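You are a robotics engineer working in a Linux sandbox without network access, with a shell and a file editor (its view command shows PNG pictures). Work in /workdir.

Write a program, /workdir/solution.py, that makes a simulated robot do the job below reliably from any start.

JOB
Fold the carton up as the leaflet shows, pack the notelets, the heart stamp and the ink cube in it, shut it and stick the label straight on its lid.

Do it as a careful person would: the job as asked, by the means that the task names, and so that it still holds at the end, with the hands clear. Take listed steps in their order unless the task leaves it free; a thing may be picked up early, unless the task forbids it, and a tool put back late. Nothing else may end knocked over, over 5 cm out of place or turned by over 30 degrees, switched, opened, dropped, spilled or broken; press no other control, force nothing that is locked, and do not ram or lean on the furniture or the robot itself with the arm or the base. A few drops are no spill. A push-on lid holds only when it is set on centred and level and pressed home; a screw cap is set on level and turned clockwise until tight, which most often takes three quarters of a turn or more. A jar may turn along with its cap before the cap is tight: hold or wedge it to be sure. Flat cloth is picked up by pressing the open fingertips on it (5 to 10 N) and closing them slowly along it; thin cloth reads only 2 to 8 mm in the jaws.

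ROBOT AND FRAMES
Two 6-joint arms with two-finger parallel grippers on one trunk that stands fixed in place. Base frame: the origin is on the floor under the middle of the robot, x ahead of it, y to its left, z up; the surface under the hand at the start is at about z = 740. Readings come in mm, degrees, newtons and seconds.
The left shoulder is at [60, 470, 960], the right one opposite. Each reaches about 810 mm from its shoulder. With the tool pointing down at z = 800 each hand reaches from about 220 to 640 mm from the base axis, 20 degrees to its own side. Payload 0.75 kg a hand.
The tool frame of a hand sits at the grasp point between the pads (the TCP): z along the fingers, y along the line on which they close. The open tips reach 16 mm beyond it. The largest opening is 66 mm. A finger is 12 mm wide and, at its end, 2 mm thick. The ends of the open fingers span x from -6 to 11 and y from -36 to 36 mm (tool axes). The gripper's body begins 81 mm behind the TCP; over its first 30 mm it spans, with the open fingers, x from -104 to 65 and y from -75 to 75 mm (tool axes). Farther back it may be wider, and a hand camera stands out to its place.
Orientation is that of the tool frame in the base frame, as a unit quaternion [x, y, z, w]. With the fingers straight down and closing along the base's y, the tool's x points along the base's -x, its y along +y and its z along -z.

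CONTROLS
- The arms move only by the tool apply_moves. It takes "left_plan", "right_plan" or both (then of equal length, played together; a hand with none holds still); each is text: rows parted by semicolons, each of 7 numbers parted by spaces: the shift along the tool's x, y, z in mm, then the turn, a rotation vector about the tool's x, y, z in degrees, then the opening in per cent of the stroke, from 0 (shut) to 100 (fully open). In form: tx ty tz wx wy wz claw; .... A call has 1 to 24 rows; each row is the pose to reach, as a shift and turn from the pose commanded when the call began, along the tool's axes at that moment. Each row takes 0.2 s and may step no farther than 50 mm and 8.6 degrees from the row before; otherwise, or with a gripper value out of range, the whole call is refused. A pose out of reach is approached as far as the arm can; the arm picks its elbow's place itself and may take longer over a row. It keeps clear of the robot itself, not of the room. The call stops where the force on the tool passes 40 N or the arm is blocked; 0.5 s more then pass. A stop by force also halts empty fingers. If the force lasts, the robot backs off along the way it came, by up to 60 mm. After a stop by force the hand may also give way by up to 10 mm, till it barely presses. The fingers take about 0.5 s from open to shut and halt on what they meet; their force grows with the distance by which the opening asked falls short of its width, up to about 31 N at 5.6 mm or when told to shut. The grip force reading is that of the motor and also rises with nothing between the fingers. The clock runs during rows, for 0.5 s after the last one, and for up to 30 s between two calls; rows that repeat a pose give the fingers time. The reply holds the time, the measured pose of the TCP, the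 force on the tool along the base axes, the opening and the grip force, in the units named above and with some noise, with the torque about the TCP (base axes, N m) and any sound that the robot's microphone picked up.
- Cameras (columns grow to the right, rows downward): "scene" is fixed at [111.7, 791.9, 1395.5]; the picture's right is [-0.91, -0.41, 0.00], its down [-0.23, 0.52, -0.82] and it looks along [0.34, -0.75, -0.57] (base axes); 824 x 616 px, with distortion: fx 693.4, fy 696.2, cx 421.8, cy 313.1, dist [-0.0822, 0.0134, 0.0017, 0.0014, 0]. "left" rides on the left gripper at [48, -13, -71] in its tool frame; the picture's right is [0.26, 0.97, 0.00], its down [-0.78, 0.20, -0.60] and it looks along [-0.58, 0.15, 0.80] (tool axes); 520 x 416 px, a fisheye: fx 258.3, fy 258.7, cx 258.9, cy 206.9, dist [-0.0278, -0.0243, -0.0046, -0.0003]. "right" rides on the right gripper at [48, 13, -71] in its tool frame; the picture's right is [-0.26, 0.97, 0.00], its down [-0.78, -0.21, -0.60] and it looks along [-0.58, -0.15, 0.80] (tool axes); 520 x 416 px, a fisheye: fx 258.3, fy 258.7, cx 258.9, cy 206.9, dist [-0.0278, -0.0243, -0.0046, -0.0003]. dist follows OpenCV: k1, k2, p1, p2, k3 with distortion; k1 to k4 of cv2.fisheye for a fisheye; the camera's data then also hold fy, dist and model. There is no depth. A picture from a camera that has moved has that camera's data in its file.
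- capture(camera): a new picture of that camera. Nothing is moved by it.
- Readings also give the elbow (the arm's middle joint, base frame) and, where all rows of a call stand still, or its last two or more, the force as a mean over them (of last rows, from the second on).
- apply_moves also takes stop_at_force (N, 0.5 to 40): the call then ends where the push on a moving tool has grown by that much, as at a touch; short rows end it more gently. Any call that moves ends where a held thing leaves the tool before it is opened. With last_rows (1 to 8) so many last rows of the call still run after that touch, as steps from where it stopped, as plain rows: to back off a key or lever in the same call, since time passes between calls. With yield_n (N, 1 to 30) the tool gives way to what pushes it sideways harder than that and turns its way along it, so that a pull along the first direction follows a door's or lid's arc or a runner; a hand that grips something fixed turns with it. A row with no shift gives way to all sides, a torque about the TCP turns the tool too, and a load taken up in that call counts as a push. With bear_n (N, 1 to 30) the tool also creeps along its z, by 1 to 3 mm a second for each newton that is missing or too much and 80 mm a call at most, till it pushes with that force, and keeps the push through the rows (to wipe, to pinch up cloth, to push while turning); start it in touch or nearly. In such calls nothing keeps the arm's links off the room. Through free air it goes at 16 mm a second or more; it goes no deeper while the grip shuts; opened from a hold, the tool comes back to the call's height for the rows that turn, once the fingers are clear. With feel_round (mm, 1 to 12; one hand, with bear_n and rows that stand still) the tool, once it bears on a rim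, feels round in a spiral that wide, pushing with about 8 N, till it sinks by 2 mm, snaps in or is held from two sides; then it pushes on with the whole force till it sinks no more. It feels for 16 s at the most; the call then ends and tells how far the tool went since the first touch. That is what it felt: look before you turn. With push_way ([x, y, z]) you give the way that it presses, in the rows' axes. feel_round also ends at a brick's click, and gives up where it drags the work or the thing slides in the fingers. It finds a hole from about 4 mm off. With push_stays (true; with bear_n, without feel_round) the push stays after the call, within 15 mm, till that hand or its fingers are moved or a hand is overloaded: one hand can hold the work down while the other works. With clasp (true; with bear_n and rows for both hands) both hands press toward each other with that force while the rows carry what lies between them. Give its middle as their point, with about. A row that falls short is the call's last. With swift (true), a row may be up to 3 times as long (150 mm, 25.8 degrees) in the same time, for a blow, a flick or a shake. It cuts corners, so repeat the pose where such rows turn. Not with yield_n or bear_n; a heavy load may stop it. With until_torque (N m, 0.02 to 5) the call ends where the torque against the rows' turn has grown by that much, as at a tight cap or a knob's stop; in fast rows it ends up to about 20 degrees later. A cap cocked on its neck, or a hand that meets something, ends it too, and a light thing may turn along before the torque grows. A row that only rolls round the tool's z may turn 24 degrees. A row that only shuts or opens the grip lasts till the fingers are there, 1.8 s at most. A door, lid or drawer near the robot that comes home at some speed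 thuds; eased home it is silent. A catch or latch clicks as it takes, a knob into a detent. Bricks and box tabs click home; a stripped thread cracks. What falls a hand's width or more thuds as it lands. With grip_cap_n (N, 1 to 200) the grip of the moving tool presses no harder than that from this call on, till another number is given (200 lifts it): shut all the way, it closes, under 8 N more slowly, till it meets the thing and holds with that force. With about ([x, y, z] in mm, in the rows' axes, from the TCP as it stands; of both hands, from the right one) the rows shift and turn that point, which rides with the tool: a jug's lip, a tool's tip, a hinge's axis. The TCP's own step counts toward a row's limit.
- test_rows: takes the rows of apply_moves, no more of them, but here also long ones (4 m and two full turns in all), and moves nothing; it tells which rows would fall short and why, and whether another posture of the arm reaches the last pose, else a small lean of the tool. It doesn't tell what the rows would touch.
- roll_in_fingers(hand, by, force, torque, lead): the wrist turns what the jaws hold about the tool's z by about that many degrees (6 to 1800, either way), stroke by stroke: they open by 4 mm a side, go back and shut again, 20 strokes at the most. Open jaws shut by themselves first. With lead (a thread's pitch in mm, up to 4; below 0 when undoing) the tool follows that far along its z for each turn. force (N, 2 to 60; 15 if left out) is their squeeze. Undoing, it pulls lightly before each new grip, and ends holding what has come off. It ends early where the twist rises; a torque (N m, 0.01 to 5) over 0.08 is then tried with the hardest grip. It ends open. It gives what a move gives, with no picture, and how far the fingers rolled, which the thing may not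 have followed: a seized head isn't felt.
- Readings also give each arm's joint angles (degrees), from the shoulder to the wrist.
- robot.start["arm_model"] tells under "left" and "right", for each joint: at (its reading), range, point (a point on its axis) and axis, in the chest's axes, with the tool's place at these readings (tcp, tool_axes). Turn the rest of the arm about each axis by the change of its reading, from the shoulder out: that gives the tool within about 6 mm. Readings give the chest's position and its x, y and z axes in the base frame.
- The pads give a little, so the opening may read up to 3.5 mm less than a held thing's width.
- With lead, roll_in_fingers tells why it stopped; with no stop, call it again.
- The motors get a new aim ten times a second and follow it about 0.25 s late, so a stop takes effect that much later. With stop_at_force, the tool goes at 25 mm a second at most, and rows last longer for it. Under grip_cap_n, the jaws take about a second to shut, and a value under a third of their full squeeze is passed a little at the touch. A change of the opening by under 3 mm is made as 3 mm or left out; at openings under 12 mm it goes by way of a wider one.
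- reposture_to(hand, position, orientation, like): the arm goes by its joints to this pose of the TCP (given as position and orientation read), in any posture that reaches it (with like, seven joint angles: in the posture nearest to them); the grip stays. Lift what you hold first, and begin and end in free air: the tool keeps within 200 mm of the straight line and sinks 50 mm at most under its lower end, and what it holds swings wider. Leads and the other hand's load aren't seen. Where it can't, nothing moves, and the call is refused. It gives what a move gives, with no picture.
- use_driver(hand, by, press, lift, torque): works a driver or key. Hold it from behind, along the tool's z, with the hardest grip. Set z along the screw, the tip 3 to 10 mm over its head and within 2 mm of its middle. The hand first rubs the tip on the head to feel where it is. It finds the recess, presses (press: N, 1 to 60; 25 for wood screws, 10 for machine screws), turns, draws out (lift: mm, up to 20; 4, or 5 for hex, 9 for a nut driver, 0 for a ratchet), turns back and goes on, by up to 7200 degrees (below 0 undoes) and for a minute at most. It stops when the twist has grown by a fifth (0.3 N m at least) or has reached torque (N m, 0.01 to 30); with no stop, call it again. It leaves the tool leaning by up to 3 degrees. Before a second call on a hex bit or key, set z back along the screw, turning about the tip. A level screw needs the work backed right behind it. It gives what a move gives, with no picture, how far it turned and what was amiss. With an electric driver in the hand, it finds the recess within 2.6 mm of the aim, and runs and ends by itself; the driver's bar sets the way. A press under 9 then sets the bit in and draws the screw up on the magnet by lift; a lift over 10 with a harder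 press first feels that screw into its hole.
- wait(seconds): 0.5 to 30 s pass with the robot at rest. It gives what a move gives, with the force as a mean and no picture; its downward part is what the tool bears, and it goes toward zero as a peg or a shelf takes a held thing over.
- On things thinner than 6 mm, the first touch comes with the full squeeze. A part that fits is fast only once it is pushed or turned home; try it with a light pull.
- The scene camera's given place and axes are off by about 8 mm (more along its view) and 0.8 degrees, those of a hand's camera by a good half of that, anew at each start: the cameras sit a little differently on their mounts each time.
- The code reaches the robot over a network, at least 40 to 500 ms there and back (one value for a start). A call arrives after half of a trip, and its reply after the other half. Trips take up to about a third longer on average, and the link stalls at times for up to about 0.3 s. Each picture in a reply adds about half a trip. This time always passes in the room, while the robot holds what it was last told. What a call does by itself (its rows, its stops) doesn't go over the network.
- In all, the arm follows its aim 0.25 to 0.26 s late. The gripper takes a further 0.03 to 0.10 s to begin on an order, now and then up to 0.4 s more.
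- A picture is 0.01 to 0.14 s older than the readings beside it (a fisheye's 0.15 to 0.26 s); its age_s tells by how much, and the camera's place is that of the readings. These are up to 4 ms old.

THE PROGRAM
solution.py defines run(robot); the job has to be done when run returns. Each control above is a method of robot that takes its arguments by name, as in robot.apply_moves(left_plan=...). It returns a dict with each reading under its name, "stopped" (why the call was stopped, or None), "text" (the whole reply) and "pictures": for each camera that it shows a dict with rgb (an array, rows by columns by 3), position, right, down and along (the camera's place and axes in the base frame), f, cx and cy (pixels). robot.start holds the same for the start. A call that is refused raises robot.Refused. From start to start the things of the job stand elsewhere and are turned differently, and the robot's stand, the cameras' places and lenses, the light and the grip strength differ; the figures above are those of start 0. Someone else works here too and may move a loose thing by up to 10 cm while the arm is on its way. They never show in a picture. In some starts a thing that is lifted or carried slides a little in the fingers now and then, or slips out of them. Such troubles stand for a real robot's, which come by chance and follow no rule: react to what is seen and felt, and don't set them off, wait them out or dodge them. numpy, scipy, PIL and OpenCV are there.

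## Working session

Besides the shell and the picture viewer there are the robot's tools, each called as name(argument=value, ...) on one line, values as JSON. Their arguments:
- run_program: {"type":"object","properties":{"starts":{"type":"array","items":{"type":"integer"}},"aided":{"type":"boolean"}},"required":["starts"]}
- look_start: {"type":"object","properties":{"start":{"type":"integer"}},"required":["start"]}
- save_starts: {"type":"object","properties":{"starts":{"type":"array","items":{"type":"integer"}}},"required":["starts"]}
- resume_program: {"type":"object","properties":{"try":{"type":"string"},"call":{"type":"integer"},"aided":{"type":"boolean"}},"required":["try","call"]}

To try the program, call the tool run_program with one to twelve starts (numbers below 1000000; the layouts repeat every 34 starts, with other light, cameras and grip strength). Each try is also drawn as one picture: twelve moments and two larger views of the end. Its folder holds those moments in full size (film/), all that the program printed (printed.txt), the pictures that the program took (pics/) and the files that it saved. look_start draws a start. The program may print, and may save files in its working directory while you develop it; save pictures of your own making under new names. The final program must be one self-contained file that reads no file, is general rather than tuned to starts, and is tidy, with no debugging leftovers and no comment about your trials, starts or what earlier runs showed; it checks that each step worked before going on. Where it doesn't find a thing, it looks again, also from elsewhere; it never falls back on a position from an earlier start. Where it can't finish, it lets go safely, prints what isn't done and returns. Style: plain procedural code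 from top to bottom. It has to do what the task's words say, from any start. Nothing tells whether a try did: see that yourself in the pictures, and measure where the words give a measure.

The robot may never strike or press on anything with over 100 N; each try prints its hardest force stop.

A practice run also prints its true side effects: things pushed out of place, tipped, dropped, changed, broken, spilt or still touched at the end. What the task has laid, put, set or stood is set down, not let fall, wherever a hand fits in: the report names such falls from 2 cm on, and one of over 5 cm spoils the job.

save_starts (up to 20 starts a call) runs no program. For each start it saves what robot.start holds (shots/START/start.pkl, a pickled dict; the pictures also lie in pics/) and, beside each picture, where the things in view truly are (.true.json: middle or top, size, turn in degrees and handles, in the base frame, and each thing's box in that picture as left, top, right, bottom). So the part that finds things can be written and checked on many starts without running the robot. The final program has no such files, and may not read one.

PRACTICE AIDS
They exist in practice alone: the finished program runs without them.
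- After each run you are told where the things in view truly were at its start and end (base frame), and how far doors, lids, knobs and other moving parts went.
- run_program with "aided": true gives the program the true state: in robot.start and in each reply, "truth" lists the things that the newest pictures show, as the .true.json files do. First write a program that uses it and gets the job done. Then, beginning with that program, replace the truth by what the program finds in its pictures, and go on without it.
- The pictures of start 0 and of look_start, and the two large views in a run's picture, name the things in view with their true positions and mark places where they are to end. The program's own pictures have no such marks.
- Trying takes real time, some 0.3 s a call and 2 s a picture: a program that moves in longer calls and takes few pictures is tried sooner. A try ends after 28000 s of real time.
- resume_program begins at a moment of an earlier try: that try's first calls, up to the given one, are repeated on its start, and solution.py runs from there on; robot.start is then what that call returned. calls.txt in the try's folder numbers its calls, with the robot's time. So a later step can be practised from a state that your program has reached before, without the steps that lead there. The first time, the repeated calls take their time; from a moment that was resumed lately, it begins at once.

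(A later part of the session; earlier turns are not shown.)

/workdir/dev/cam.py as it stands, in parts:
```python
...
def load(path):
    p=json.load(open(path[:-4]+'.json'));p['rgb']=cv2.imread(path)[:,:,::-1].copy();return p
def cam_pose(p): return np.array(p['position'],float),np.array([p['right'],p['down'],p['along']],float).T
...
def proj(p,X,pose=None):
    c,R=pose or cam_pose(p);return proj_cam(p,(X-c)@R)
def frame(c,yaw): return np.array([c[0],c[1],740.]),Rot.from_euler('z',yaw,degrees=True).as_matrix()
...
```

```bash
cd /workdir; ls runs/004_start11 runs/004_start14; python3 - <<'EOF'
import pickle
d=pickle.load(open('runs/004_start11/cal.pkl','rb'))
print(d['log'][29]['r1']['text'])
d=pickle.load(open('runs/004_start14/cal.pkl','rb'))
print(d['log'][0]['r1']['text'])
EOF
cat > dev/trk.py <<'EOF'
from cam import *
HALF=[(0,-86),(6,-88),(10.5,-92),(12,-95.5),(73.4,-95.5),(74,-93.5),(92,-93.5),(114.5,-79),(114.5,-53),(111,-49),(110,-46.5),(125.7,-46.5),(126,-44),(131,-43.3),(179,-41),
 (179,41),(131,43.3),(126,44),(125.7,46.5),(110,46.5),(111,49),(114.5,53),(114.5,79),(92,93.5),(74,93.5),(70,96),(69,98),(76,99),(90,107),(100,118),(107,130),(109.5,140),(109.5,164),(67.5,180),(67.5,185),(63,185.5),(63,208),(60,219),(53,226),(43,229),(0,229)]
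def outline(half=HALF,step=4):
    P=np.array(half+[(-u,v) for u,v in half[-2:0:-1]],float)
    X=[];N=[];I=[]
    for i,(a,b) in enumerate(zip(P,np.roll(P,-1,0))):
        L=np.linalg.norm(b-a)
        if L<7: continue
        n=int(L//step)
        for t in (np.arange(n)+.5)/n:
            X.append(a+t*(b-a));N.append([(b-a)[1]/L,-(b-a)[0]/L]);I.append(i)
    return np.array(X),np.array(N),np.array(I)
def feats(p):
    f=p['rgb'].astype('float32');s=f.sum(2)+30
    return cv2.GaussianBlur((f[...,2]+.35*f[...,0]-1.35*f[...,1])/s,(0,0),.7),cv2.GaussianBlur(f.mean(2),(0,0),.7)
def samp(im,m): return cv2.remap(im,m[...,0].astype('float32'),m[...,1].astype('float32'),cv2.INTER_LINEAR,borderValue=0)
def track(p,F,pose,X2,N2,rads=(25,25,14,8,4,3)):
    pk,lum=feats(p)
    X=np.c_[X2,np.full(len(X2),1.2)]@F[1].T+F[0];N=np.c_[N2,np.zeros(len(X2))]@F[1].T
    Tn=np.cross([0,0,1],N)
    for rad in rads:
        a=proj(p,X,pose);t=proj(p,X+Tn,pose)-a;n=np.stack([t[:,1],-t[:,0]],1);n/=np.linalg.norm(n,axis=1)[:,None]
        n*=np.sign(((proj(p,X+N,pose)-a)*n).sum(1))[:,None]
        s=np.arange(-rad-3,rad+3.1,.5)
        m=a[:,None]+s[None,:,None]*n[:,None]
        v=samp(pk,m);l=samp(lum,m)
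        k=np.r_[np.ones(5),0,-np.ones(5)]/5
        g=cv2.filter2D(v,-1,k[None]);lmin=cv2.erode(l,np.ones((1,17)))
        g[lmin<75]=0;g[:,:6]=0;g[:,-6:]=0
        j=g.argmax(1);i=np.arange(len(j));gm=g[i,j];ok=(gm>.035)&(j>6)&(j<len(s)-7)
        j=np.clip(j,1,len(s)-2)
        off=s[j]+.5*np.clip((g[i,j-1]-g[i,j+1])/(2*(g[i,j-1]-2*g[i,j]+g[i,j+1])-1e-9),-1,1)
        e=a+off[:,None]*n
        c,R=pose
        if ok.sum()<20: return pose,ok,e,n,np.array([99.])
        f=lambda q:np.r_[((proj(p,X[ok],(c+q[:3],Rot.from_rotvec(q[3:]/100).as_matrix()@R))-e[ok])*n[ok]).sum(1),q*rad*.01]
        sol=least_squares(f,np.zeros(6),loss='cauchy',f_scale=max(.5,rad/5));q=sol.x
        pose=(c+q[:3],Rot.from_rotvec(q[3:]/100).as_matrix()@R)
    return pose,ok,e,n,sol.fun[:-6]
def true_frame(truth):
    T={t['name']:t for t in truth}
    K={'carton':(0,0),'carton front wall':(0,-46),'carton back wall':(0,46),'carton lid':(0,96),'carton tuck flap':(0,185.5)}
    for s,n in((1,'right'),(-1,'left')):
        for k,(u,v) in {'back ear':(73.4,71.4),'front ear':(73.4,-71.4),'inner wall':(130.6,0),'wall top':(125.7,0),'outer wall':(75.7,0),'lid wing':(67.5,140)}.items(): K[f'carton {n} {k}']=(s*u,v)
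    A=np.array([K[n] for n in T if n in K],float);B=np.array([T[n].get('pivot',T[n]['centre'])[:2] for n in T if n in K])
    a=(A-A.mean(0))@[1,1j];b=(B-B.mean(0))@[1,1j];yaw=np.angle((b*a.conj()).sum());c=B.mean(0)@[1,1j]-np.exp(1j*yaw)*(A.mean(0)@[1,1j])
    return frame((c.real,c.imag),np.degrees(yaw))
def draw(p,F,pose,X2,ok=None):
    im=cv2.resize(p['rgb'],None,fx=2,fy=2,interpolation=cv2.INTER_CUBIC)
    a=proj(p,np.c_[X2,np.full(len(X2),1.2)]@F[1].T+F[0],pose)
    for i,q in enumerate(a): cv2.circle(im,(int(q[0]*2+1),int(q[1]*2+1)),1,(0,0,255) if ok is None or ok[i] else (255,0,0),-1)
    return im
EOF
cat > dev/cal1.py <<'EOF'
from trk import *
import pickle
X2,N2,I=outline()
out={}
for run in ['004_start11','004_start14']:
    d=pickle.load(open(f'/workdir/runs/{run}/cal.pkl','rb'));F=true_frame(d['start']['truth']);print(F[0])
    ims=[];out[run]=[]
    for k,l in enumerate(d['log']):
        if run.endswith('11') and k>=30: break
        p=l['pic'];p0=cam_pose(p)
        pose,ok,e,n,res=track(p,F,p0,X2,N2)
        dw=Rot.from_matrix(pose[1]@p0[1].T).as_rotvec(degrees=True)
        print(l['h'],k,ok.sum(),'%.2f'%np.median(abs(res)),pose[0]-p0[0],dw,np.array(l['r'][l['h']+'_joint angles'])[[0,1,3,4,5,6]].round())
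        ims.append(draw(p,F,pose,X2,ok));out[run].append(dict(l,pose=pose,ok=ok,e=e,n=n,res=res,F=F))
    cv2.imwrite('/tmp/m.png',np.vstack([np.hstack(ims[i:i+2]) for i in (0,24)])[:,:,::-1])
pickle.dump(out,open('/tmp/cal1.pkl','wb'))
EOF
cd dev; python3 cal1.py
```

```text
runs/004_start11:
cal.pkl
calls.txt
film
film.png
pics
printed.txt
solution.py

runs/004_start14:
cal.pkl
calls.txt
film
film.png
pics
printed.txt
solution.py
time: 119.0
left_position: [306.0, 324.9, 1032.7]
left_orientation: [-0.008, 1.0, 0.003, -0.023]
left_ft_force: [2.4, -1.4, -0.2]
left_moment: [-0.03, -0.03, 0.04]
left_width: 66.0
left_grip_force: 0.1
left_joint angles: [29.9, -11.9, 0.0, 108.3, 1.0, 86.1, 30.6]
left_elbow: [57.1, 472.0, 1266.2]
right_position: [362.1, 69.9, 822.4]
right_orientation: [0.213, 0.976, 0.037, 0.021]
right_ft_force: [-5.5, -9.6, 1.5]
right_moment: [0.24, -0.06, 0.01]
right_width: 66.0
right_grip_force: 0.0
right_joint angles: [61.1, 69.9, 0.0, 17.4, -1.0, 87.9, 85.7]
right_elbow: [205.9, -205.1, 1007.0]
right hand out of reach, approached as far as the arm can: row 8 (row 8: joint 2 at its end (1 is at the shoulder); short by 9.0 mm and 4.0 degrees)
right joints allow a turn about the tool's z of: [80.0, -260.0]
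chest position: [-0.1, -0.1, 960.0]
chest axes: [[1.0, 0.0, 0.0], [0.0, 1.0, 0.0], [0.0, 0.0, 1.0]]
time: 2.6
left_position: [411.1, -13.6, 861.8]
left_orientation: [-0.012, 0.958, -0.18, -0.224]
left_ft_force: [-7.1, 7.1, 1.4]
left_moment: [-0.04, -0.2, 0.12]
left_width: 66.1
left_grip_force: 0.0
left_joint angles: [43.5, 69.0, 0.0, 17.8, 33.4, 96.5, 47.8]
left_elbow: [279.0, 262.8, 1011.9]
left hand out of reach, approached as far as the arm can: row 6 (row 6: joint 2 at its end (1 is at the shoulder); short by 13.0 mm and 3.0 degrees)
right_position: [302.1, -329.3, 1019.2]
right_orientation: [-0.001, 1.0, 0.001, 0.002]
right_ft_force: [5.9, 2.8, 0.8]
right_moment: [0.15, -0.12, 0.01]
right_width: 66.1
right_grip_force: 0.1
right_joint angles: [30.2, -14.4, 0.0, 113.3, 0.0, 81.0, 30.0]
right_elbow: [45.2, -478.1, 1264.9]
left joints allow a turn about the tool's z of: [220.0, -120.0]
chest position: [-0.1, -0.1, 959.9]
chest axes: [[1.0, 0.0, 0.0], [0.0, 1.0, 0.0], [0.0, 0.0, 1.0]]
[361.85  33.25 740.  ]
left 0 222 0.21 [-2.16  0.84 -8.1 ] [ 0.49 -1.3   0.49] [34. 66. 32. 40. 96. 34.]
left 1 169 0.27 [-3.08  4.57 -3.33] [-0.15 -1.06 -0.54] [ 56.  27.  98.   2.  38. 100.]
left 2 163 0.21 [ 1.96  0.47 -6.22] [ 0.58 -1.35  0.23] [ 40.  35.  91.  45.  50. -13.]
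left 3 220 0.22 [ 4.56 -1.35 -0.76] [-0.49 -0.97 -0.64] [ 62.  25.  91. -10.  57.  26.]
left 4 223 0.27 [-4.29  3.32 -3.98] [-0.1  -0.84 -0.41] [ 56.  20. 104.   7.  24. 115.]
left 5 222 0.23 [ 1.67  4.44 -2.92] [-0.37 -1.18 -0.47] [55. 36. 71. -1. 68. 58.]
left 6 229 0.21 [ 4.49 -3.2  -1.03] [-0.16 -1.24 -0.21] [ 47.  12. 117.  22.  34. -34.]
left 7 198 0.26 [ 0.56  6.43 -1.26] [-0.7  -1.01 -0.89] [ 63.  37.  73. -12.  65.  80.]
left 8 215 0.21 [ 1.42 -0.81  0.9 ] [-0.57 -0.17 -1.49] [ 67.  12. 122. -57.  24.  66.]
left 9 168 0.23 [ 3.61 -0.13 -2.71] [-0.44 -1.28 -0.66] [52. 37. 78. -3. 63. 10.]
left 10 162 0.20 [ 3.5  0.  -2.8] [-0.19 -1.26 -0.5 ] [52. 42. 73. -0. 65. 20.]
left 11 175 0.26 [ 2.53 -0.31  0.51] [-0.67 -0.69 -1.3 ] [ 68.  34.  90. -35.  47.  50.]
left 12 180 0.22 [-3.45  3.72 -3.1 ] [-0.14 -0.85 -0.55] [ 59.  24.  95.  -3.  43. 116.]
left 13 163 0.23 [-6.09  3.03 -3.95] [ 0.07  0.31 -1.24] [ 63.  24. 115. -71.  16. 176.]
left 14 168 0.22 [-3.28  4.07 -2.77] [ 0.01 -1.2  -0.36] [ 58.  50.  54.  -1.  76. 105.]
left 15 168 0.20 [-1.62  5.   -3.93] [-0.19 -1.32 -0.3 ] [56. 44. 66.  7. 66. 81.]
left 16 166 0.18 [ 3.31 -1.94 -2.82] [ 0.39 -1.39  0.11] [ 38.  28. 100.  36.  44. -40.]
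left 17 167 0.23 [-4.33  3.59 -2.21] [-0.22 -0.56 -0.92] [ 66.  37.  85. -31.  48. 137.]
left 18 201 0.24 [-6.06  3.07 -3.65] [ 0.2  -1.19 -0.13] [ 52.  49.  50.  12.  79. 120.]
left 19 156 0.26 [-1.67  5.97 -3.37] [-0.32 -1.34 -0.43] [52. 44. 66.  6. 69. 79.]
left 20 193 0.23 [-1.53  5.26  0.15] [-0.35  0.03 -1.42] [ 72.  27. 106. -52.  33. 126.]
left 21 177 0.24 [ 4.   -0.72 -4.33] [-0.54 -1.29 -0.3 ] [50. 38. 73. 10. 67. -7.]
right 22 217 0.21 [ 5.4  -5.25 -3.25] [0.55 2.67 0.35] [ 34.  45.  62.  35.  79. -40.]
right 23 162 0.25 [ 7.74 -8.12 -0.76] [-0.66  2.53 -1.89] [ 68.  51.  62. -24.  66.  50.]
right 24 152 0.21 [10.31 -7.11 -4.47] [-0.31  1.54 -2.01] [ 67.  40.  89. -46.  31. 102.]
right 25 206 0.26 [ 8.81 -8.03 -2.77] [-0.87  2.57 -1.54] [ 60.  30.  90. -13.  47.   2.]
right 26 192 0.24 [ 5.5  -5.44 -4.26] [ 0.09  2.23 -0.98] [ 65.  46.  53. -14.  70. 113.]
right 27 277 0.24 [ 6.05 -5.28 -3.24] [ 0.17  3.05 -0.44] [ 55.  17. 110.  22.  26.  20.]
right 28 218 0.27 [ 2.39 -3.33  2.58] [ 1.59  2.45 -0.19] [40. 54. 60. 48. 68. 62.]
right 29 173 0.17 [ 3.7  -8.09 -1.23] [ 0.22  2.63 -0.45] [61. 70. 17. -1. 88. 86.]
[353.17 -36.71 740.  ]
left 0 239 0.24 [ 1.6   2.81 14.7 ] [-2.17  3.89  2.39] [44. 71. 15. 34. 98. 48.]
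left 1 199 0.20 [ 6.28 -5.14  5.37] [-2.15  3.95  4.81] [ 68.  34.  84. -14.  47. 120.]
left 2 244 0.20 [-2.33 -0.31  9.52] [-1.7   4.06  4.58] [52. 34. 85. 30. 45.  7.]
left 3 221 0.22 [-7.78  2.69 -0.33] [-1.18  3.83  4.49] [ 74.  34.  73. -19.  70.  38.]
left 4 234 0.26 [11.15 -1.75  7.25] [-2.4   4.28  4.52] [ 70.  26.  92. -21.  34. 146.]
left 5 240 0.23 [-3.06 -1.25  4.27] [-2.12  4.24  3.61] [ 67.  46.  51. -10.  81.  70.]
left 6 237 0.21 [-6.72  5.58  1.04] [-1.51  3.85  5.21] [ 63.  14. 108.  -4.  37.  -1.]
left 7 235 0.24 [-1.54 -2.96  1.28] [-1.98  4.14  3.73] [ 73.  50.  48. -20.  81.  88.]
left 8 257 0.26 [-5.74  5.63 -5.32] [-1.43  3.72  5.55] [ 79.  22. 107. -56.  41.  67.]
left 9 230 0.21 [-7.82  2.53  1.83] [-1.58  3.58  4.43] [ 63.  43.  63. -13.  74.  23.]
left 10 233 0.23 [-7.35  1.    2.9 ] [-1.65  3.63  4.34] [62. 48. 58. -9. 76. 32.]
left 11 220 0.24 [-5.96  4.82 -4.95] [-1.62  3.67  4.91] [ 78.  45.  71. -39.  63.  54.]
left 12 199 0.19 [ 7.52 -5.94  4.79] [-2.02  4.16  4.5 ] [ 72.  32.  80. -18.  54. 133.]
left 13 169 0.22 [ 9.16 -1.44  4.54] [-2.35  3.81  5.15] [ 75.  31. 104. -69.  32. 175.]
left 14 196 0.24 [ 4.04 -5.46  2.66] [-2.07  3.82  3.65] [ 68.  62.  31. -11.  88. 114.]
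left 15 200 0.27 [ 2.18 -4.14  6.23] [-2.08  4.27  4.06] [67. 52. 52. -6. 73. 94.]
left 16 228 0.20 [-5.94  4.    3.43] [-1.69  3.54  5.17] [ 52.  26.  98.  18.  36. -17.]
left 17 173 0.23 [ 7.53 -4.76 -0.33] [-2.18  3.73  4.84] [ 76.  47.  69. -40.  61. 145.]
left 18 212 0.26 [ 8.47 -3.47  5.22] [-2.27  3.95  3.08] [ 63.  60.  26.   0.  89. 132.]
left 19 182 0.27 [ 1.52 -5.87  5.13] [-2.03  3.96  4.2 ] [64. 50. 54. -6. 75. 92.]
left 20 209 0.24 [ 1.73 -0.69 -1.04] [-1.9   3.98  4.98] [ 81.  38.  91. -56.  48. 129.]
left 21 233 0.22 [-6.85  5.54  3.81] [-1.49  3.85  4.25] [63. 42. 63. -2. 70.  8.]
right 22 219 0.19 [ 1.98 -3.02 -2.73] [-1.43  1.23 -0.01] [ 28.  35.  79.  35.  75. -50.]
right 23 163 0.25 [ 1.95 -2.32  0.84] [-0.62 -0.69 -1.16] [ 66.  38.  88. -28.  54.  55.]
right 24 152 0.17 [ 1.99 -0.61 -1.78] [-0.08 -0.54 -1.08] [ 65.  31. 108. -60.  24. 116.]
right 25 199 0.27 [ 3.9  -3.04  0.19] [-0.82  0.09 -0.86] [ 56.  19. 108. -13.  39.  -0.]
right 26 182 0.26 [-0.63 -0.39 -1.81] [-0.77 -0.23 -1.26] [ 63.  31.  80. -15.  58. 113.]
right 27 247 0.25 [-0.2  -2.18 -1.47] [-0.63  1.35  0.06] [ 50.   8. 123.  32.  24.   5.]
right 28 221 0.26 [-3.26 -0.76 -1.  ] [-1.12  1.42  0.35] [35. 44. 79. 50. 66. 51.]
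right 29 215 0.20 [-0.48 -2.57  0.02] [-0.48 -0.85 -1.55] [ 70.  57.  48. -23.  80.  91.]
right 30 145 0.23 [ 1.32 -0.15  2.16] [-1.12 -0.01 -1.44] [ 59.  30.  99. -23.  40.  40.]
right 31 178 0.23 [ 2.62 -3.7  -0.38] [-1.5   0.2  -0.82] [ 48.  42.  67.  12.  72. -26.]
right 32 230 0.20 [ 0.37 -1.84 -0.08] [-0.01 -1.24 -1.44] [ 76.  49.  63. -34.  78. 106.]
right 33 180 0.24 [-1.89 -0.76 -1.72] [-1.24  0.23 -0.92] [ 55.  43.  67.   4.  63. 106.]
right 34 158 0.21 [ 0.59 -2.17 -1.66] [-0.46  1.38  0.32] [ 44.  29. 107.  49.  30. -46.]
right 35 223 0.28 [-3.41  1.92 -0.27] [0.55 1.63 0.72] [ 40.  24. 114.  75.  26.  35.]
right 36 183 0.28 [-1.99  0.21 -1.83] [-1.37  0.22 -0.99] [ 50.  38.  67.   7.  70. 112.]
right 37 152 0.29 [-0.36  1.43 -1.66] [-0.64 -0.49 -1.41] [ 63.  40.  82. -27.  50. 127.]
right 38 189 0.26 [-1.35 -0.37 -1.75] [-1.04 -0.28 -1.31] [ 60.  42.  60.  -7.  74. 124.]
right 39 121 0.19 [ 1.53 -1.18 -1.99] [-0.93  1.42  0.42] [ 40.  41.  88.  48.  45. -57.]
right 40 164 0.25 [-0.6   0.59 -1.19] [-0.85 -0.43 -1.33] [ 61.  42.  74. -18.  60. 123.]
right 41 155 0.18 [-2.   -2.41 -0.82] [-1.23  0.11 -0.93] [53. 51. 61.  4. 67. 81.]
right 42 145 0.17 [ 1.41 -0.49 -0.76] [-0.17 -0.84 -1.18] [ 68.  35. 100. -44.  43. 110.]
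right 43 150 0.37 [-2.87 -0.07 -2.09] [-0.93  0.69 -0.61] [50. 37. 90.  7. 35. 84.]
```

View /tmp/m.png

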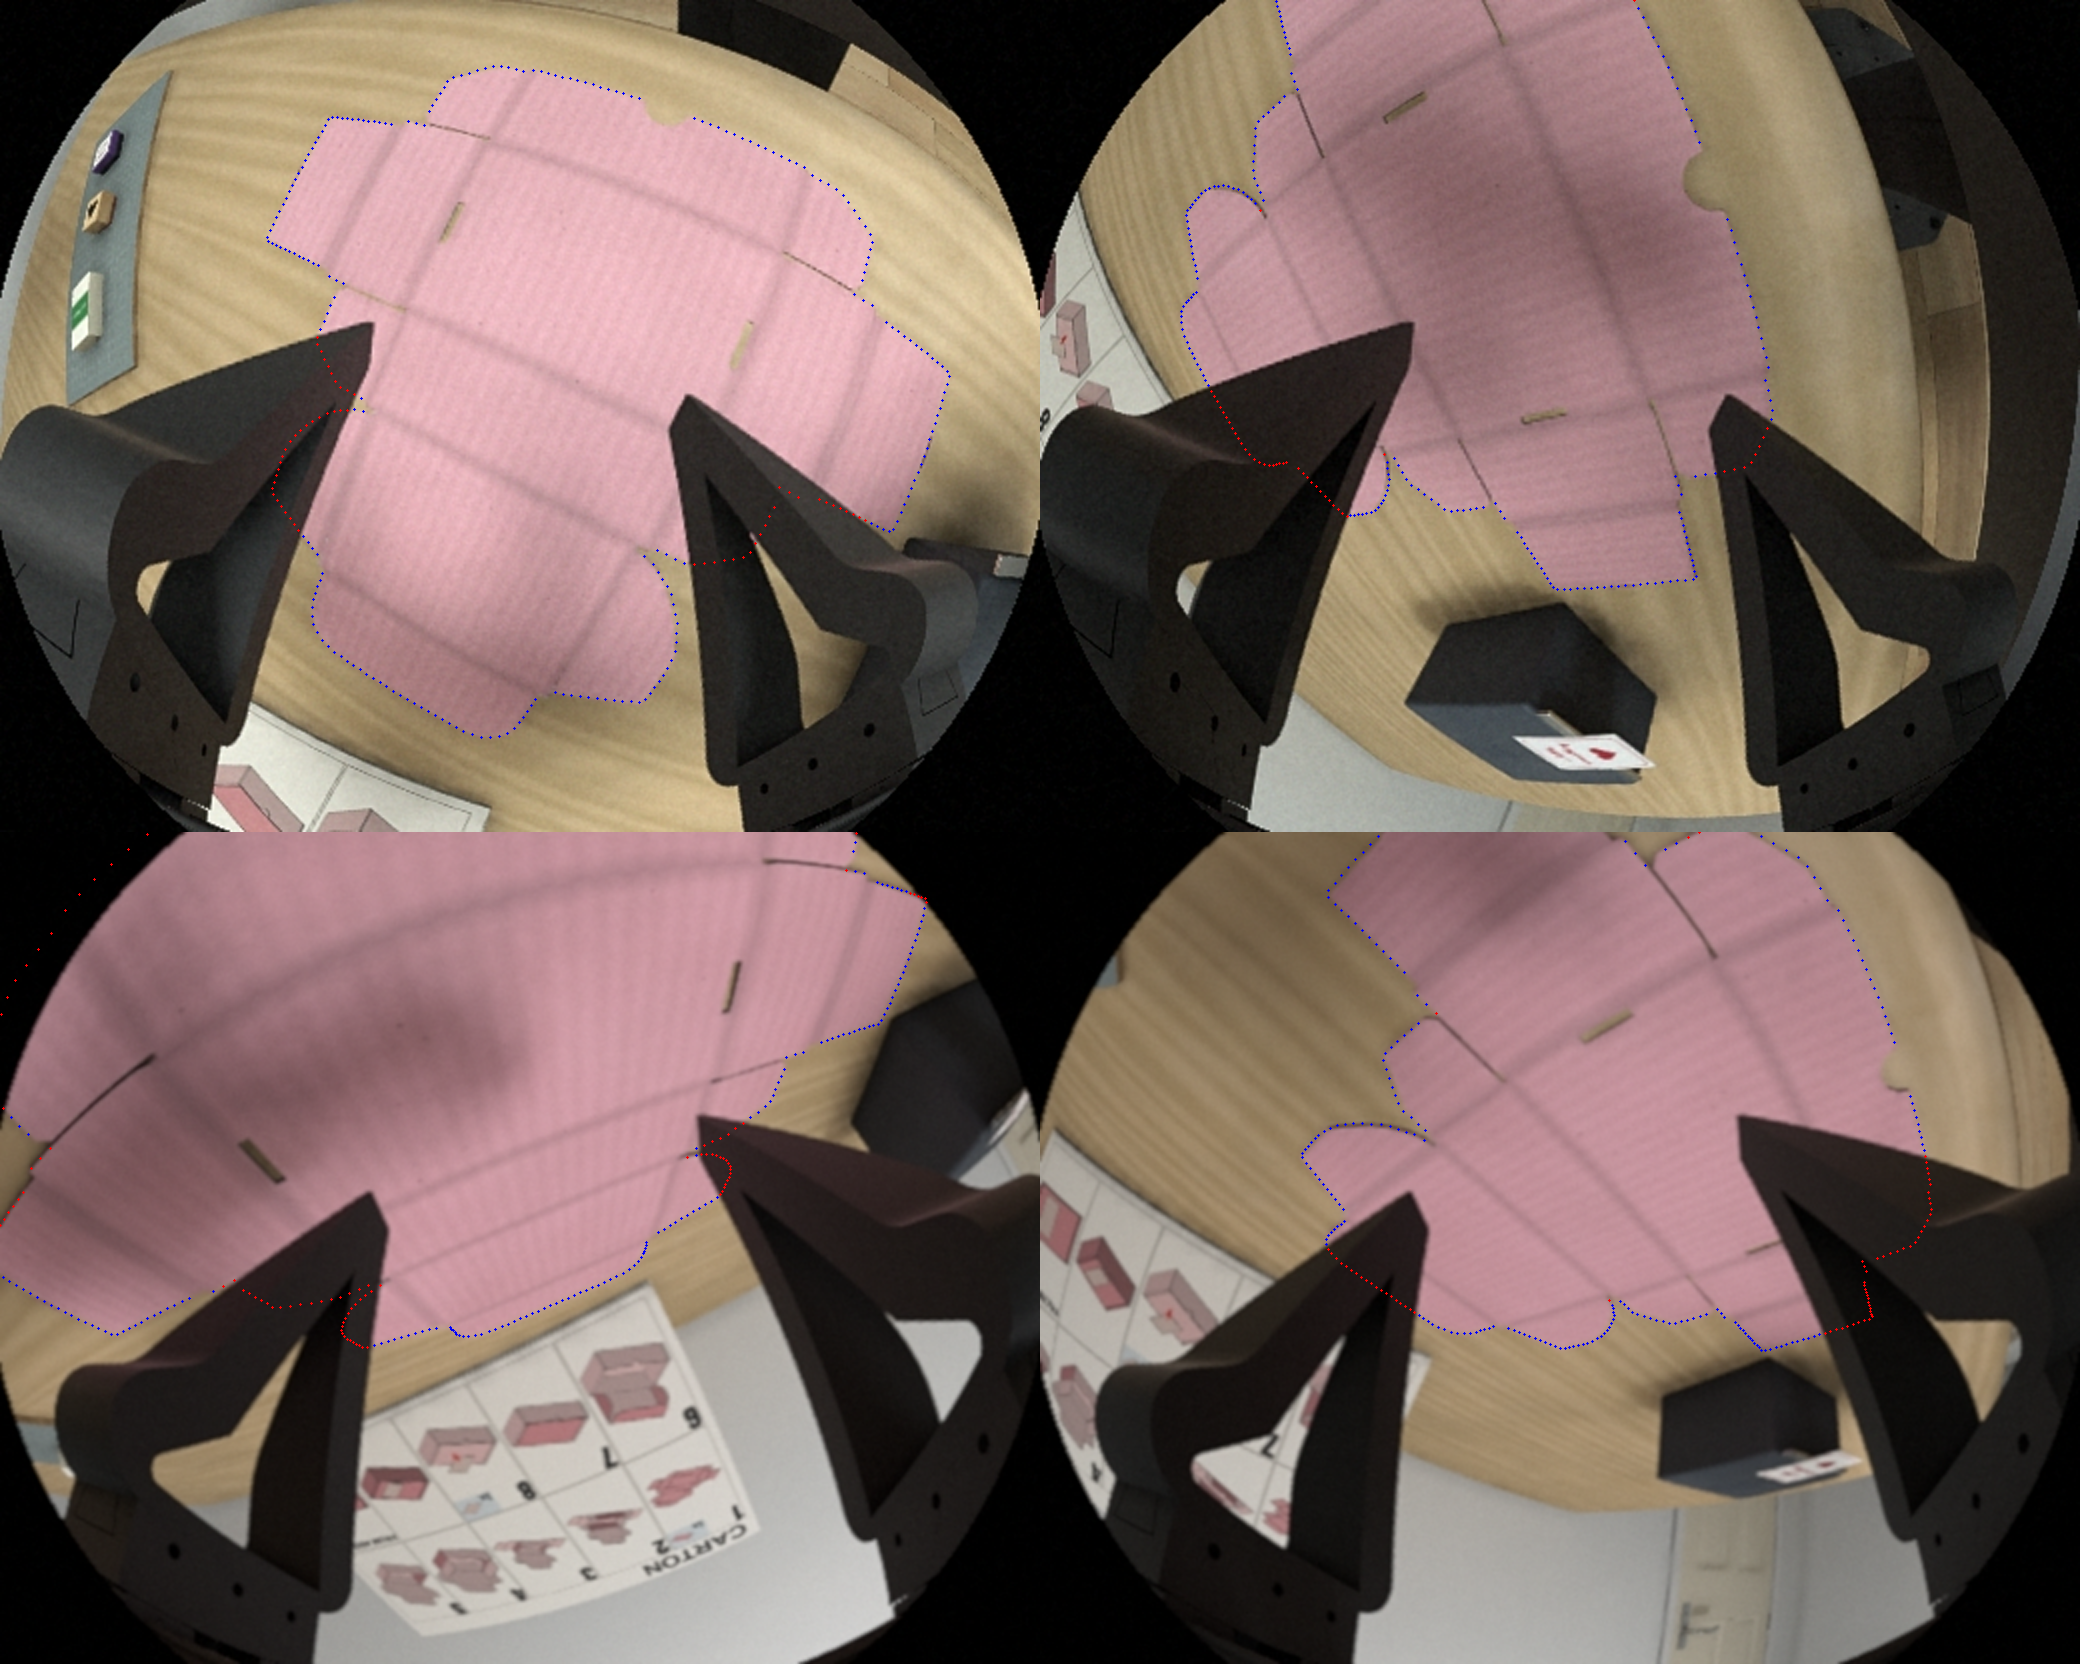

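```bash
cd /workdir/dev; cat > kin.py <<'EOF'
import numpy as np
from scipy.spatial.transform import Rotation as Rot
J=[0,1,3,4,5,6]
def rv(a,t):
    x,y,z=a;K=np.array([[0,-z,y],[z,0,-x],[-y,x,0]]);return np.eye(3)+np.sin(t)*K+(1-np.cos(t))*K@K
class Arm:
    def __init__(s,m,chest=(0,0,960)):
        s.at=np.array(m['at'])[J];s.pt=np.array(m['point'])[J]+chest;s.ax=np.array(m['axis'])[J];s.ax/=np.linalg.norm(s.ax,axis=1)[:,None]
        s.tcp=np.array(m['tcp'])+chest;s.R=Rot.from_matrix(np.array(m['tool_axes']).T).as_matrix();s.rng=np.array(m['range'])[J]
    def fk(s,q,full=False):
        R=np.eye(3);t=np.zeros(3);P=[];A=[]
        for i in range(6):
            P.append(R@s.pt[i]+t);A.append(R@s.ax[i])
            r=rv(s.ax[i],np.radians(q[i]-s.at[i]));t=t+R@(s.pt[i]-r@s.pt[i]);R=R@r
        if full: return R@s.tcp+t,R@s.R,np.array(P),np.array(A)
        return R@s.tcp+t,R@s.R
    def jac(s,q):
        p,R,P,A=s.fk(q,True);return np.vstack([np.cross(A,p-P).T,A.T])
    def ik(s,p,R,q):
        q=np.array(q,float)
        for i in range(40):
            p0,R0=s.fk(q);e=np.r_[p-p0,100*Rot.from_matrix(R@R0.T).as_rotvec()]
            if np.linalg.norm(e)<1e-3: break
            Jm=s.jac(q)*np.array([1,1,1,100,100,100])[:,None]
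            d=np.linalg.solve(Jm.T@Jm+np.eye(6)*1,Jm.T@e);q+=np.degrees(d)*min(1,.4/abs(d).max())
        return q,np.linalg.norm(e)
EOF
cat > cal2.py <<'EOF'
from trk import *
from kin import *
import pickle
D=pickle.load(open('/tmp/cal1.pkl','rb'))
def grav(a,q):
    p,R,P,A=a.fk(q,True)
    M=[(0.8,P[1]*.35+P[2]*.65,1),(0.35,P[2]*.6+P[4]*.4,2),(.4,P[2]*.15+P[4]*.85,3),(.12,P[4]*.8+p*.2,4),(.75,P[4]*.45+p*.55+R@[-12,0,0],5)]
    return np.array([sum(m*np.cross((c-P[i])/1000,[0,0,-9.81])@A[i] for m,c,k in M if k>=i) for i in range(6)])
for run,L in D.items():
    st=pickle.load(open(f'/workdir/runs/{run}/cal.pkl','rb'))['start']
    for h in('left','right'):
        a=Arm(st['arm_model'][h]);LL=[l for l in L if l['h']==h]
        Q=[];C=[];err=[]
        for l in LL:
            q=np.array(l['r'][h+'_joint angles'])[J];p,R=a.fk(q)
            err.append(p-l['r'][h+'_position'])
            c,Rc=cam_pose(l['pic']);C.append(np.r_[R.T@(c-p),Rot.from_matrix(R.T@Rc).as_rotvec(degrees=True)])
            Q.append(q)
        print(run,h,'fk err',np.abs(err).max(0),'cam',np.mean(C,0),np.std(C,0))
        C=np.mean(C,0);Rm=Rot.from_rotvec(C[3:],degrees=True).as_matrix()
        Q=[a.ik(cam_pose(l['pic'])[0]-Rot.from_matrix(cam_pose(l['pic'])[1]@Rm.T).as_matrix()@C[:3],Rot.from_matrix(cam_pose(l['pic'])[1]@Rm.T).as_matrix(),q)[0] for l,q in zip(LL,Q)]
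        G=[grav(a,q) for q in Q]
        for mode in (0,1):
            def f(x):
                r=[]
                for l,q,g in zip(LL,Q,G):
                    p,R=a.fk(q+x[:6]+mode*x[12:18]*g);c=p+R@(C[:3]+x[6:9]);Rc=R@Rot.from_rotvec(x[9:12],degrees=True).as_matrix()@Rm
                    Z=Rot.from_rotvec([0,0,x[20]],degrees=True).as_matrix()
                    r.append(np.r_[Z@(c-l['F'][0])+l['F'][0]+[x[18],x[19],0]-l['pose'][0],3*Rot.from_matrix(Z@Rc@l['pose'][1].T).as_rotvec(degrees=True)])
                return np.r_[np.ravel(r),x[:6]*.2,x[6:9]*.2,x[9:12]*1.5,x[12:18]*.5,x[18:21]*3]
            s=least_squares(f,np.zeros(21));r=s.fun[:len(LL)*6].reshape(-1,6)
            print(mode,'off',s.x[:6],'cam',s.x[6:12],'flex',s.x[12:18],'rms',np.sqrt((r**2).mean(0))/[1,1,1,3,3,3])
        if run.endswith('11') and h=='left' or run.endswith('14') and h=='right':
            for l,q,g in zip(LL,Q,G): print('   ',q-a.ik(*l['cmd'],q)[0],g)
EOF
python3 cal2.py
```

```text
004_start11 left fk err [0.49 0.57 0.77] cam [ 47.55 -13.31 -69.78 -31.13 -24.03  72.42] [0.59 0.53 0.34 0.05 0.05 0.04]
0 off [ 0.46 -0.36  0.65 -0.69 -1.16 -0.04] cam [-4.03  4.76  2.36 -0.09 -0.24 -0.05] flex [-0.  0. -0. -0. -0.  0.] rms [0.54 0.86 0.57 0.14 0.1  0.09]
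1 off [ 0.45 -0.67  0.41 -0.67 -1.16 -0.11] cam [-4.01  4.73  2.49 -0.08 -0.25 -0.05] flex [-0.    0.03  0.09  0.2  -0.23  0.3 ] rms [0.51 0.83 0.43 0.15 0.12 0.09]
    [-0.09 -0.12 -0.34 -0.09  0.42  0.23] [ 0.   10.1   3.83 -0.51 -0.13  0.04]
    [-0.08  0.93 -0.26  0.15  0.25 -0.24] [0.   7.5  3.5  0.05 0.24 0.03]
    [ 0.06 -0.36  0.2  -0.16 -0.09  0.15] [ 0.    8.14  3.49 -0.36  0.    0.05]
    [-0.11  0.91  0.48 -0.18 -0.21  0.15] [ 0.    7.55  3.76  0.14  0.18 -0.01]
    [-0.11  1.12 -0.78 -0.07  0.54 -0.08] [0.   7.03 3.69 0.03 0.41 0.04]
    [-0.22 -0.41  0.29  0.2   0.08  0.25] [0.   8.62 3.93 0.08 0.12 0.01]
    [ 0.13  0.81 -0.63 -0.42  0.2   0.51] [ 0.    5.98  3.49 -0.16  0.29  0.01]
    [-0.1  -0.46  0.52 -0.26 -0.19  0.07] [0.   8.63 3.85 0.22 0.09 0.  ]
    [-0.22  0.65 -0.22 -0.77 -0.01  0.43] [ 0.    5.89  3.31  0.22  0.09 -0.02]
    [-0.22 -0.37  0.49 -0.03 -0.33 -0.3 ] [ 0.    8.54  3.74  0.05  0.12 -0.  ]
    [ 0.03 -0.28  0.21 -0.07 -0.14 -0.3 ] [0.   8.83 3.71 0.03 0.09 0.  ]
    [ 0.03  1.21 -0.59  0.06  0.54 -0.25] [ 0.    8.11  3.56  0.32  0.1  -0.02]
    [ 0.1   0.95 -0.26 -0.15  0.08 -0.23] [0.   7.39 3.71 0.1  0.23 0.03]
    [ -0.72  -1.48  -2.51  19.46  -0.29 -18.66] [ 0.    6.73  3.05  0.2  -0.07  0.05]
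    [-0.64  2.22 -5.73  1.71  5.45 -0.29] [ 0.    9.49  3.82  0.09 -0.03 -0.  ]
    [-0.54  3.04 -5.29  1.39  5.41  0.2 ] [ 0.    9.09  3.79 -0.    0.06  0.01]
    [-0.14  1.64 -3.44 -1.93  4.08  4.32] [ 0.    7.5   3.41 -0.29  0.09  0.03]
    [-0.63 -0.12 -3.03  4.97  3.62 -4.77] [0.   8.31 3.49 0.34 0.01 0.03]
    [-0.86  2.7  -6.36  1.33  5.64  0.59] [ 0.    9.49  3.92 -0.1  -0.01 -0.01]
    [-0.73  3.21 -5.22  1.57  5.5   0.24] [0.   9.03 3.76 0.   0.03 0.  ]
    [-0.88  0.09 -2.58  8.49  1.51 -8.34] [ 0.    7.18  3.21  0.32 -0.04  0.03]
    [-0.68  1.28 -3.98  1.29  4.81  0.41] [ 0.    8.68  3.83 -0.14  0.11  0.01]
004_start11 right fk err [0.24 0.52 0.71] cam [ 49.01  12.83 -70.6  -25.65 -33.39 100.74] [0.45 0.74 0.37 0.07 0.05 0.04]
0 off [-1.11  0.18 -0.52  1.54  1.65 -0.02] cam [ 1.73 -3.25  3.76 -0.41  0.81  0.06] flex [ 0.  0. -0. -0. -0. -0.] rms [0.54 0.81 0.89 0.14 0.18 0.09]
1 off [-1.1   0.51 -0.51  1.53  1.65 -0.01] cam [ 1.68 -3.29  3.53 -0.41  0.81  0.06] flex [ 0.   -0.03 -0.01 -0.13  0.11  0.19] rms [0.54 0.79 0.85 0.16 0.17 0.09]
004_start14 left fk err [0.43 0.46 0.69] cam [ 48.49 -13.45 -69.73 -31.17 -24.01  72.42] [0.82 0.61 0.43 0.05 0.04 0.06]
0 off [-1.41 -0.3   0.22  3.92  0.11  1.96] cam [ 7.76 -3.56 -1.12 -0.02  0.57 -0.01] flex [-0.  0. -0. -0. -0. -0.] rms [0.46 0.97 0.68 0.12 0.1  0.1 ]
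1 off [-1.43 -0.83 -0.4   3.96  0.04  1.83] cam [ 7.79 -3.5  -0.91 -0.02  0.54 -0.01] flex [-0.    0.05  0.2   0.16  0.07 -0.12] rms [0.47 0.94 0.41 0.12 0.11 0.11]
004_start14 right fk err [0.52 0.67 0.52] cam [ 48.57  13.32 -70.41 -25.71 -33.37 100.77] [0.7  0.54 0.44 0.05 0.05 0.05]
0 off [ 0.1   0.56 -0.86 -0.98  1.3   1.56] cam [ 1.71 -3.15 -0.74 -0.    0.17  0.08] flex [ 0. -0. -0. -0.  0.  0.] rms [0.37 0.77 0.7  0.12 0.1  0.1 ]
1 off [ 0.09  0.91 -1.27 -0.97  1.3   1.55] cam [ 1.72 -3.13 -0.89 -0.01  0.16  0.08] flex [-0.   -0.04  0.11  0.    0.03  0.01] rms [0.4  0.76 0.65 0.12 0.1  0.1 ]
    [-0.12 -0.18  0.52 -0.31 -0.31  0.08] [ 0.    8.27  3.6  -0.48 -0.13  0.04]
    [ 0.21 -0.28  0.73 -0.53  0.    0.55] [ 0.    8.21  3.37  0.31  0.   -0.02]
    [-0.06  1.15 -0.28 -0.67  0.55  0.37] [ 0.    7.35  3.04  0.24 -0.03  0.02]
    [ 0.18  1.28  0.03 -0.65  0.3   0.67] [ 0.    6.75  3.49  0.09  0.28 -0.02]
    [-0.09 -0.23  0.76 -0.47 -0.16  0.15] [0.   8.17 3.85 0.26 0.12 0.02]
    [ 0.44  1.06 -0.77 -1.13 -0.15  1.08] [ 0.    5.55  3.47 -0.1   0.35  0.04]
    [ 0.17 -0.41  0.52 -0.74 -0.2   0.19] [ 0.    8.65  3.39 -0.44 -0.19  0.02]
    [ 0.17  0.24  0.07 -0.14  0.07  0.17] [ 0.    9.77  3.82  0.4  -0.07 -0.01]
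    [ 0.09  1.43 -0.56 -0.64  0.61  0.66] [ 0.    7.57  3.34  0.2   0.17 -0.01]
    [ 0.1  -0.12  0.42 -0.7  -0.18  0.61] [ 0.    8.98  3.84 -0.19  0.06  0.02]
    [-0.02  0.19  0.02 -0.22  0.16 -0.2 ] [ 0.    9.14  3.59  0.51 -0.2  -0.01]
    [ 0.13  1.78 -0.81 -0.89  0.59  0.54] [0.   9.03 3.82 0.02 0.08 0.01]
    [ 0.09  1.15 -1.02 -1.61  0.06  1.65] [ 0.    7.32  3.18 -0.23  0.08  0.03]
    [ 0.03  1.05 -0.16 -0.47  0.02  0.27] [ 0.    6.81  3.15 -0.19 -0.08  0.04]
    [ 0.06 -0.06  0.41 -0.2  -0.27 -0.05] [ 0.    8.72  3.87 -0.02  0.03  0.  ]
    [-0.18 -0.15 -0.67 -0.05  0.6  -0.27] [0.   8.48 3.48 0.32 0.01 0.03]
    [ 0.34 -0.19  0.62 -0.42  0.05  0.15] [0.   9.03 3.91 0.17 0.01 0.01]
    [ 0.25 -0.05  0.01 -0.8  -0.29  0.9 ] [ 0.    8.48  3.37 -0.36 -0.02  0.03]
    [ 0.04  0.17  0.14 -0.54  0.07  0.16] [ 0.    8.74  3.58  0.28 -0.02  0.02]
    [ 0.04  0.21 -0.28 -0.8   0.39  0.74] [0.   9.39 3.72 0.04 0.03 0.  ]
    [-0.1   1.18 -0.5  -0.07  0.61 -0.29] [ 0.    7.62  3.01  0.35 -0.12  0.01]
    [ 0.03 -0.3   0.42 -0.51  0.09  0.17] [0.   8.23 3.44 0.02 0.27 0.03]
```

```bash
cd /workdir/dev; cat > cal3.py <<'EOF'
from trk import *
from kin import *
import pickle
D=pickle.load(open('/tmp/cal1.pkl','rb'))
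for run,h,n in(('004_start11','left',13),('004_start14','right',22)):
    st=pickle.load(open(f'/workdir/runs/{run}/cal.pkl','rb'))['start']
    a=Arm(st['arm_model'][h]);LL=[l for l in D[run] if l['h']==h][:n]
    E=[];T=[];DQ=[];E1=[];qp=None
    for l in LL:
        r=l['r'];q=np.array(r[h+'_joint angles'])[J]
        q=a.ik(np.array(r[h+'_position']),Rot.from_quat(r[h+'_orientation']).as_matrix(),q)[0]
        qc=a.ik(*l['cmd'],q)[0]
        Jm=a.jac(q);Jm[:3]/=1000
        T.append(Jm.T@np.r_[r[h+'_mean force'],r[h+'_moment']]);E.append(q-qc);DQ.append(qc-qp if qp is not None else q*0);qp=qc
        E1.append(np.array(l['r1'][h+'_joint angles'])[J]-q)
    E=np.array(E);T=np.array(T);DQ=np.array(DQ);E1=np.array(E1)
    for j in range(6):
        o=np.argsort(DQ[:,j])
        c=np.polyfit(E[:,j],T[:,j],1)
        print(h,j,'Nm/deg,off',c,'res',np.std(T[:,j]-np.polyval(c,E[:,j])).round(2));print('   dq',DQ[o,j].round().astype(int));print('   e ',E[o,j].round(1));print('   T ',T[o,j].round(1))
    print(abs(E1).mean(0))
    print(a.pt,a.ax)
    q=np.array([55,45,60,0,75,50.]);Jm=a.jac(q);Jm[:3]/=1000;print(a.fk(q)[0])
EOF
python3 cal3.py
```

```text
left 0 Nm/deg,off [0.8  0.33] res 0.73
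   dq [-16 -15  -9  -9  -6  -1  -1   0   4  16  17  22  23]
   e  [ 0.1 -0.2  0.   0.3 -0.2 -0.2  0.  -0.1 -0.2 -0.1  0.  -0.1 -0.1]
   T  [ 1.1 -0.1  0.2 -0.2 -0.4 -0.2  0.1  2.3  0.6 -0.3  0.9 -0.1 -0. ]
left 1 Nm/deg,off [-0.19  0.89] res 0.55
   dq [-40 -26 -25 -11 -10  -9  -5   0   4   9  17  26  27]
   e  [ 0.8  0.6  0.7  0.8  0.9  1.2  1.  -0.6 -0.4 -0.5 -0.5 -0.5 -0.5]
   T  [0.2 0.5 0.2 2.3 0.6 0.5 0.7 1.3 1.  0.2 1.2 1.1 1.1]
left 2 Nm/deg,off [5.01 0.05] res 1.07
   dq [-46 -45 -34  -7  -4   0   0   4  14  18  47  50  66]
   e  [ 0.7  0.6  0.5  0.3  0.4  0.5  0.5 -0.1 -0.7 -0.6 -0.5 -0.3 -0.1]
   T  [ 3.4  3.4  3.5  2.5  3.3  3.   1.2 -1.8 -2.2 -2.7 -2.5 -2.2 -2.5]
left 3 Nm/deg,off [-0.1  -0.06] res 0.16
   dq [-55 -45 -38 -35 -34  -8   0   3  17  23  32  43  53]
   e  [-0.2 -0.4  0.   0.2 -0.2  0.2 -0.1 -0.   0.1 -0.5 -0.2 -0.1  0.1]
   T  [ 0.2 -0.1  0.  -0.1  0.   0.  -0.3 -0.   0.   0.1 -0.  -0.5 -0.1]
left 4 Nm/deg,off [-3.47  0.51] res 1.42
   dq [-58 -42 -35 -33 -19  -3   0   2   7  13  31  40  45]
   e  [ 0.2  0.1  0.1  0.7  0.5  0.   0.1 -0.2 -0.2 -0.1 -0.3 -0.5  0. ]
   T  [-1.5 -0.9 -1.3 -1.1 -1.9 -1.2  3.5  2.1 -0.2  1.5  2.1  2.   2.2]
left 5 Nm/deg,off [-0.05 -0.01] res 0.05
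   dq [-113  -93  -57  -56  -14    0   10   31   38   65   66   89  115]
   e  [ 0.2  0.8  0.2 -0.3  0.   0.  -0.4 -0.4  0.1 -0.3 -0.2 -0.3  0. ]
   T  [-0.1 -0.1  0.  -0.   0.1 -0.  -0.   0.1  0.  -0.   0.   0.  -0.1]
[0.03 0.09 0.18 0.24 0.16 0.09]
[[  60.   470.   912. ]
 [  60.   470.   960. ]
 [ 159.4  338.3 1217.5]
 [ 279.6  179.  1203.4]
 [ 339.7   99.4 1196.3]
 [ 338.6  101.  1091.6]] [[ 0.    0.   -1.  ]
 [ 0.8   0.6   0.  ]
 [ 0.8   0.6   0.  ]
 [-0.6   0.8   0.07]
 [ 0.8   0.6   0.  ]
 [ 0.01 -0.01  1.  ]]
[372.06  24.34 852.59]
right 0 Nm/deg,off [-0.13  0.05] res 0.76
   dq [-21 -20 -19 -15 -14 -11 -11 -11  -9  -9  -4  -4   0   0   7   9  13  16  22  29  35  37]
   e  [ 0.   0.2 -0.   0.1  0.4 -0.   0.   0.   0.  -0.  -0.1  0.2 -0.1 -0.3 -0.2 -0.1 -0.3 -0.2 -0.1 -0.1  0.1  0.1]
   T  [-0.2  1.2  0.4  1.5 -0.   0.5  0.6 -0.4  0.2  0.2 -0.7 -0.1  0.6  1.1 -0.6  0.2  0.1  0.8 -0.8 -1.4 -1.4 -0.8]
right 1 Nm/deg,off [0.17 0.64] res 0.72
   dq [-28 -25 -17 -14 -12  -8  -7  -5   0   0   1   2   2   3   4   6   8  12  13  13  15  38]
   e  [ 1.4  1.   1.2  1.   1.1  1.2  1.8  1.1 -0.2 -0.4  0.3 -0.2 -0.1 -0.4 -0.3  0.1  0.3  0.2 -0.3 -0.3  0.1 -0.3]
   T  [ 0.5  0.5  0.6  0.6  2.2  1.  -0.   1.2 -0.   0.4  1.   1.4 -1.6  0.4  0.4  0.9  1.3  1.5  0.7  1.1  1.2  0.1]
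right 2 Nm/deg,off [3.31 0.97] res 1.56
   dq [-47 -45 -34 -31 -28 -23 -13 -13 -10  -3  -1   0   5   6   8  16  21  28  39  40  44  52]
   e  [ 0.2  0.2  0.8  0.2  0.8  0.5 -0.1 -0.4  0.3  0.2  0.3  0.9 -0.9 -0.4  1.  -0.8 -0.2  0.4 -0.4 -0.8 -0.7 -0.4]
   T  [ 3.5  2.5  3.3  3.6  2.8  3.6  3.2  3.6  2.4  3.1  1.2  2.7 -2.8 -1.7  2.7 -1.3 -2.   2.3 -2.4 -1.9 -1.7 -2.5]
right 3 Nm/deg,off [-0.05 -0.06] res 0.26
   dq [-73 -68 -66 -63 -49 -47 -35 -32  -2   0   0  18  21  22  25  35  40  46  47  48  51  55]
   e  [-0.1 -0.1 -0.5 -0.6 -0.  -0.3  0.  -0.9 -0.5 -0.2 -0.7 -0.9 -0.4 -0.7 -1.1 -0.6 -0.9 -1.3 -0.5 -1.3 -0.5 -0.6]
   T  [ 0.2 -0.1  0.2  0.3 -0.2  0.5 -0.1 -0.1  0.1 -0.6 -0.2 -0.6  0.1 -0.1  0.2 -0.2 -0.   0.2  0.1  0.1 -0.1 -0.4]
right 4 Nm/deg,off [-2.79  1.03] res 1.35
   dq [-39 -34 -32 -31 -29 -24 -21 -21 -16  -8  -5   0   5   7  14  15  16  18  24  33  41  45]
   e  [ 0.6 -0.2  0.1  0.4 -0.4  0.5 -0.2  0.6  0.6  0.1  0.2 -0.4  0.1  0.4  0.   0.2  0.1 -0.2  0.1 -0.3 -0.  -0.1]
   T  [-1.6 -1.  -1.3 -0.9  1.4 -1.5  1.6 -0.2 -2.2  1.3 -0.8  1.8  2.3  2.5  3.   2.  -0.1  1.8  2.5  2.2  1.8  2.2]
right 5 Nm/deg,off [-0.04  0.01] res 0.04
   dq [-182 -153 -117 -109  -66  -51  -43  -26   -3   -1    0   15   30   40   46   61   78   82  104  114  132  181]
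   e  [ 0.6  1.3  0.4  1.2  0.4  0.8  0.7  0.  -0.   0.5 -0.1 -0.5 -0.4  0.1  0.3  0.5 -0.2  0.7  0.6  0.2 -0.2  0.1]
   T  [-0.  -0.1 -0.  -0.1 -0.  -0.   0.  -0.1 -0.  -0.  -0.   0.   0.1 -0.  -0.   0.1  0.  -0.1  0.  -0.  -0.   0.1]
[0.04 0.07 0.13 0.18 0.14 0.12]
[[  60.  -470.   912. ]
 [  60.  -470.   960. ]
 [  68.  -465.8 1265.7]
 [ 241.8 -374.5 1227.8]
 [ 328.7 -328.8 1208.8]
 [ 327.4 -329.4 1104.1]] [[ 0.    0.    1.  ]
 [-0.47  0.89  0.  ]
 [-0.47  0.89  0.  ]
 [ 0.87  0.46 -0.19]
 [-0.47  0.89  0.  ]
 [-0.01 -0.01 -1.  ]]
[372.11 -24.39 852.66]
```

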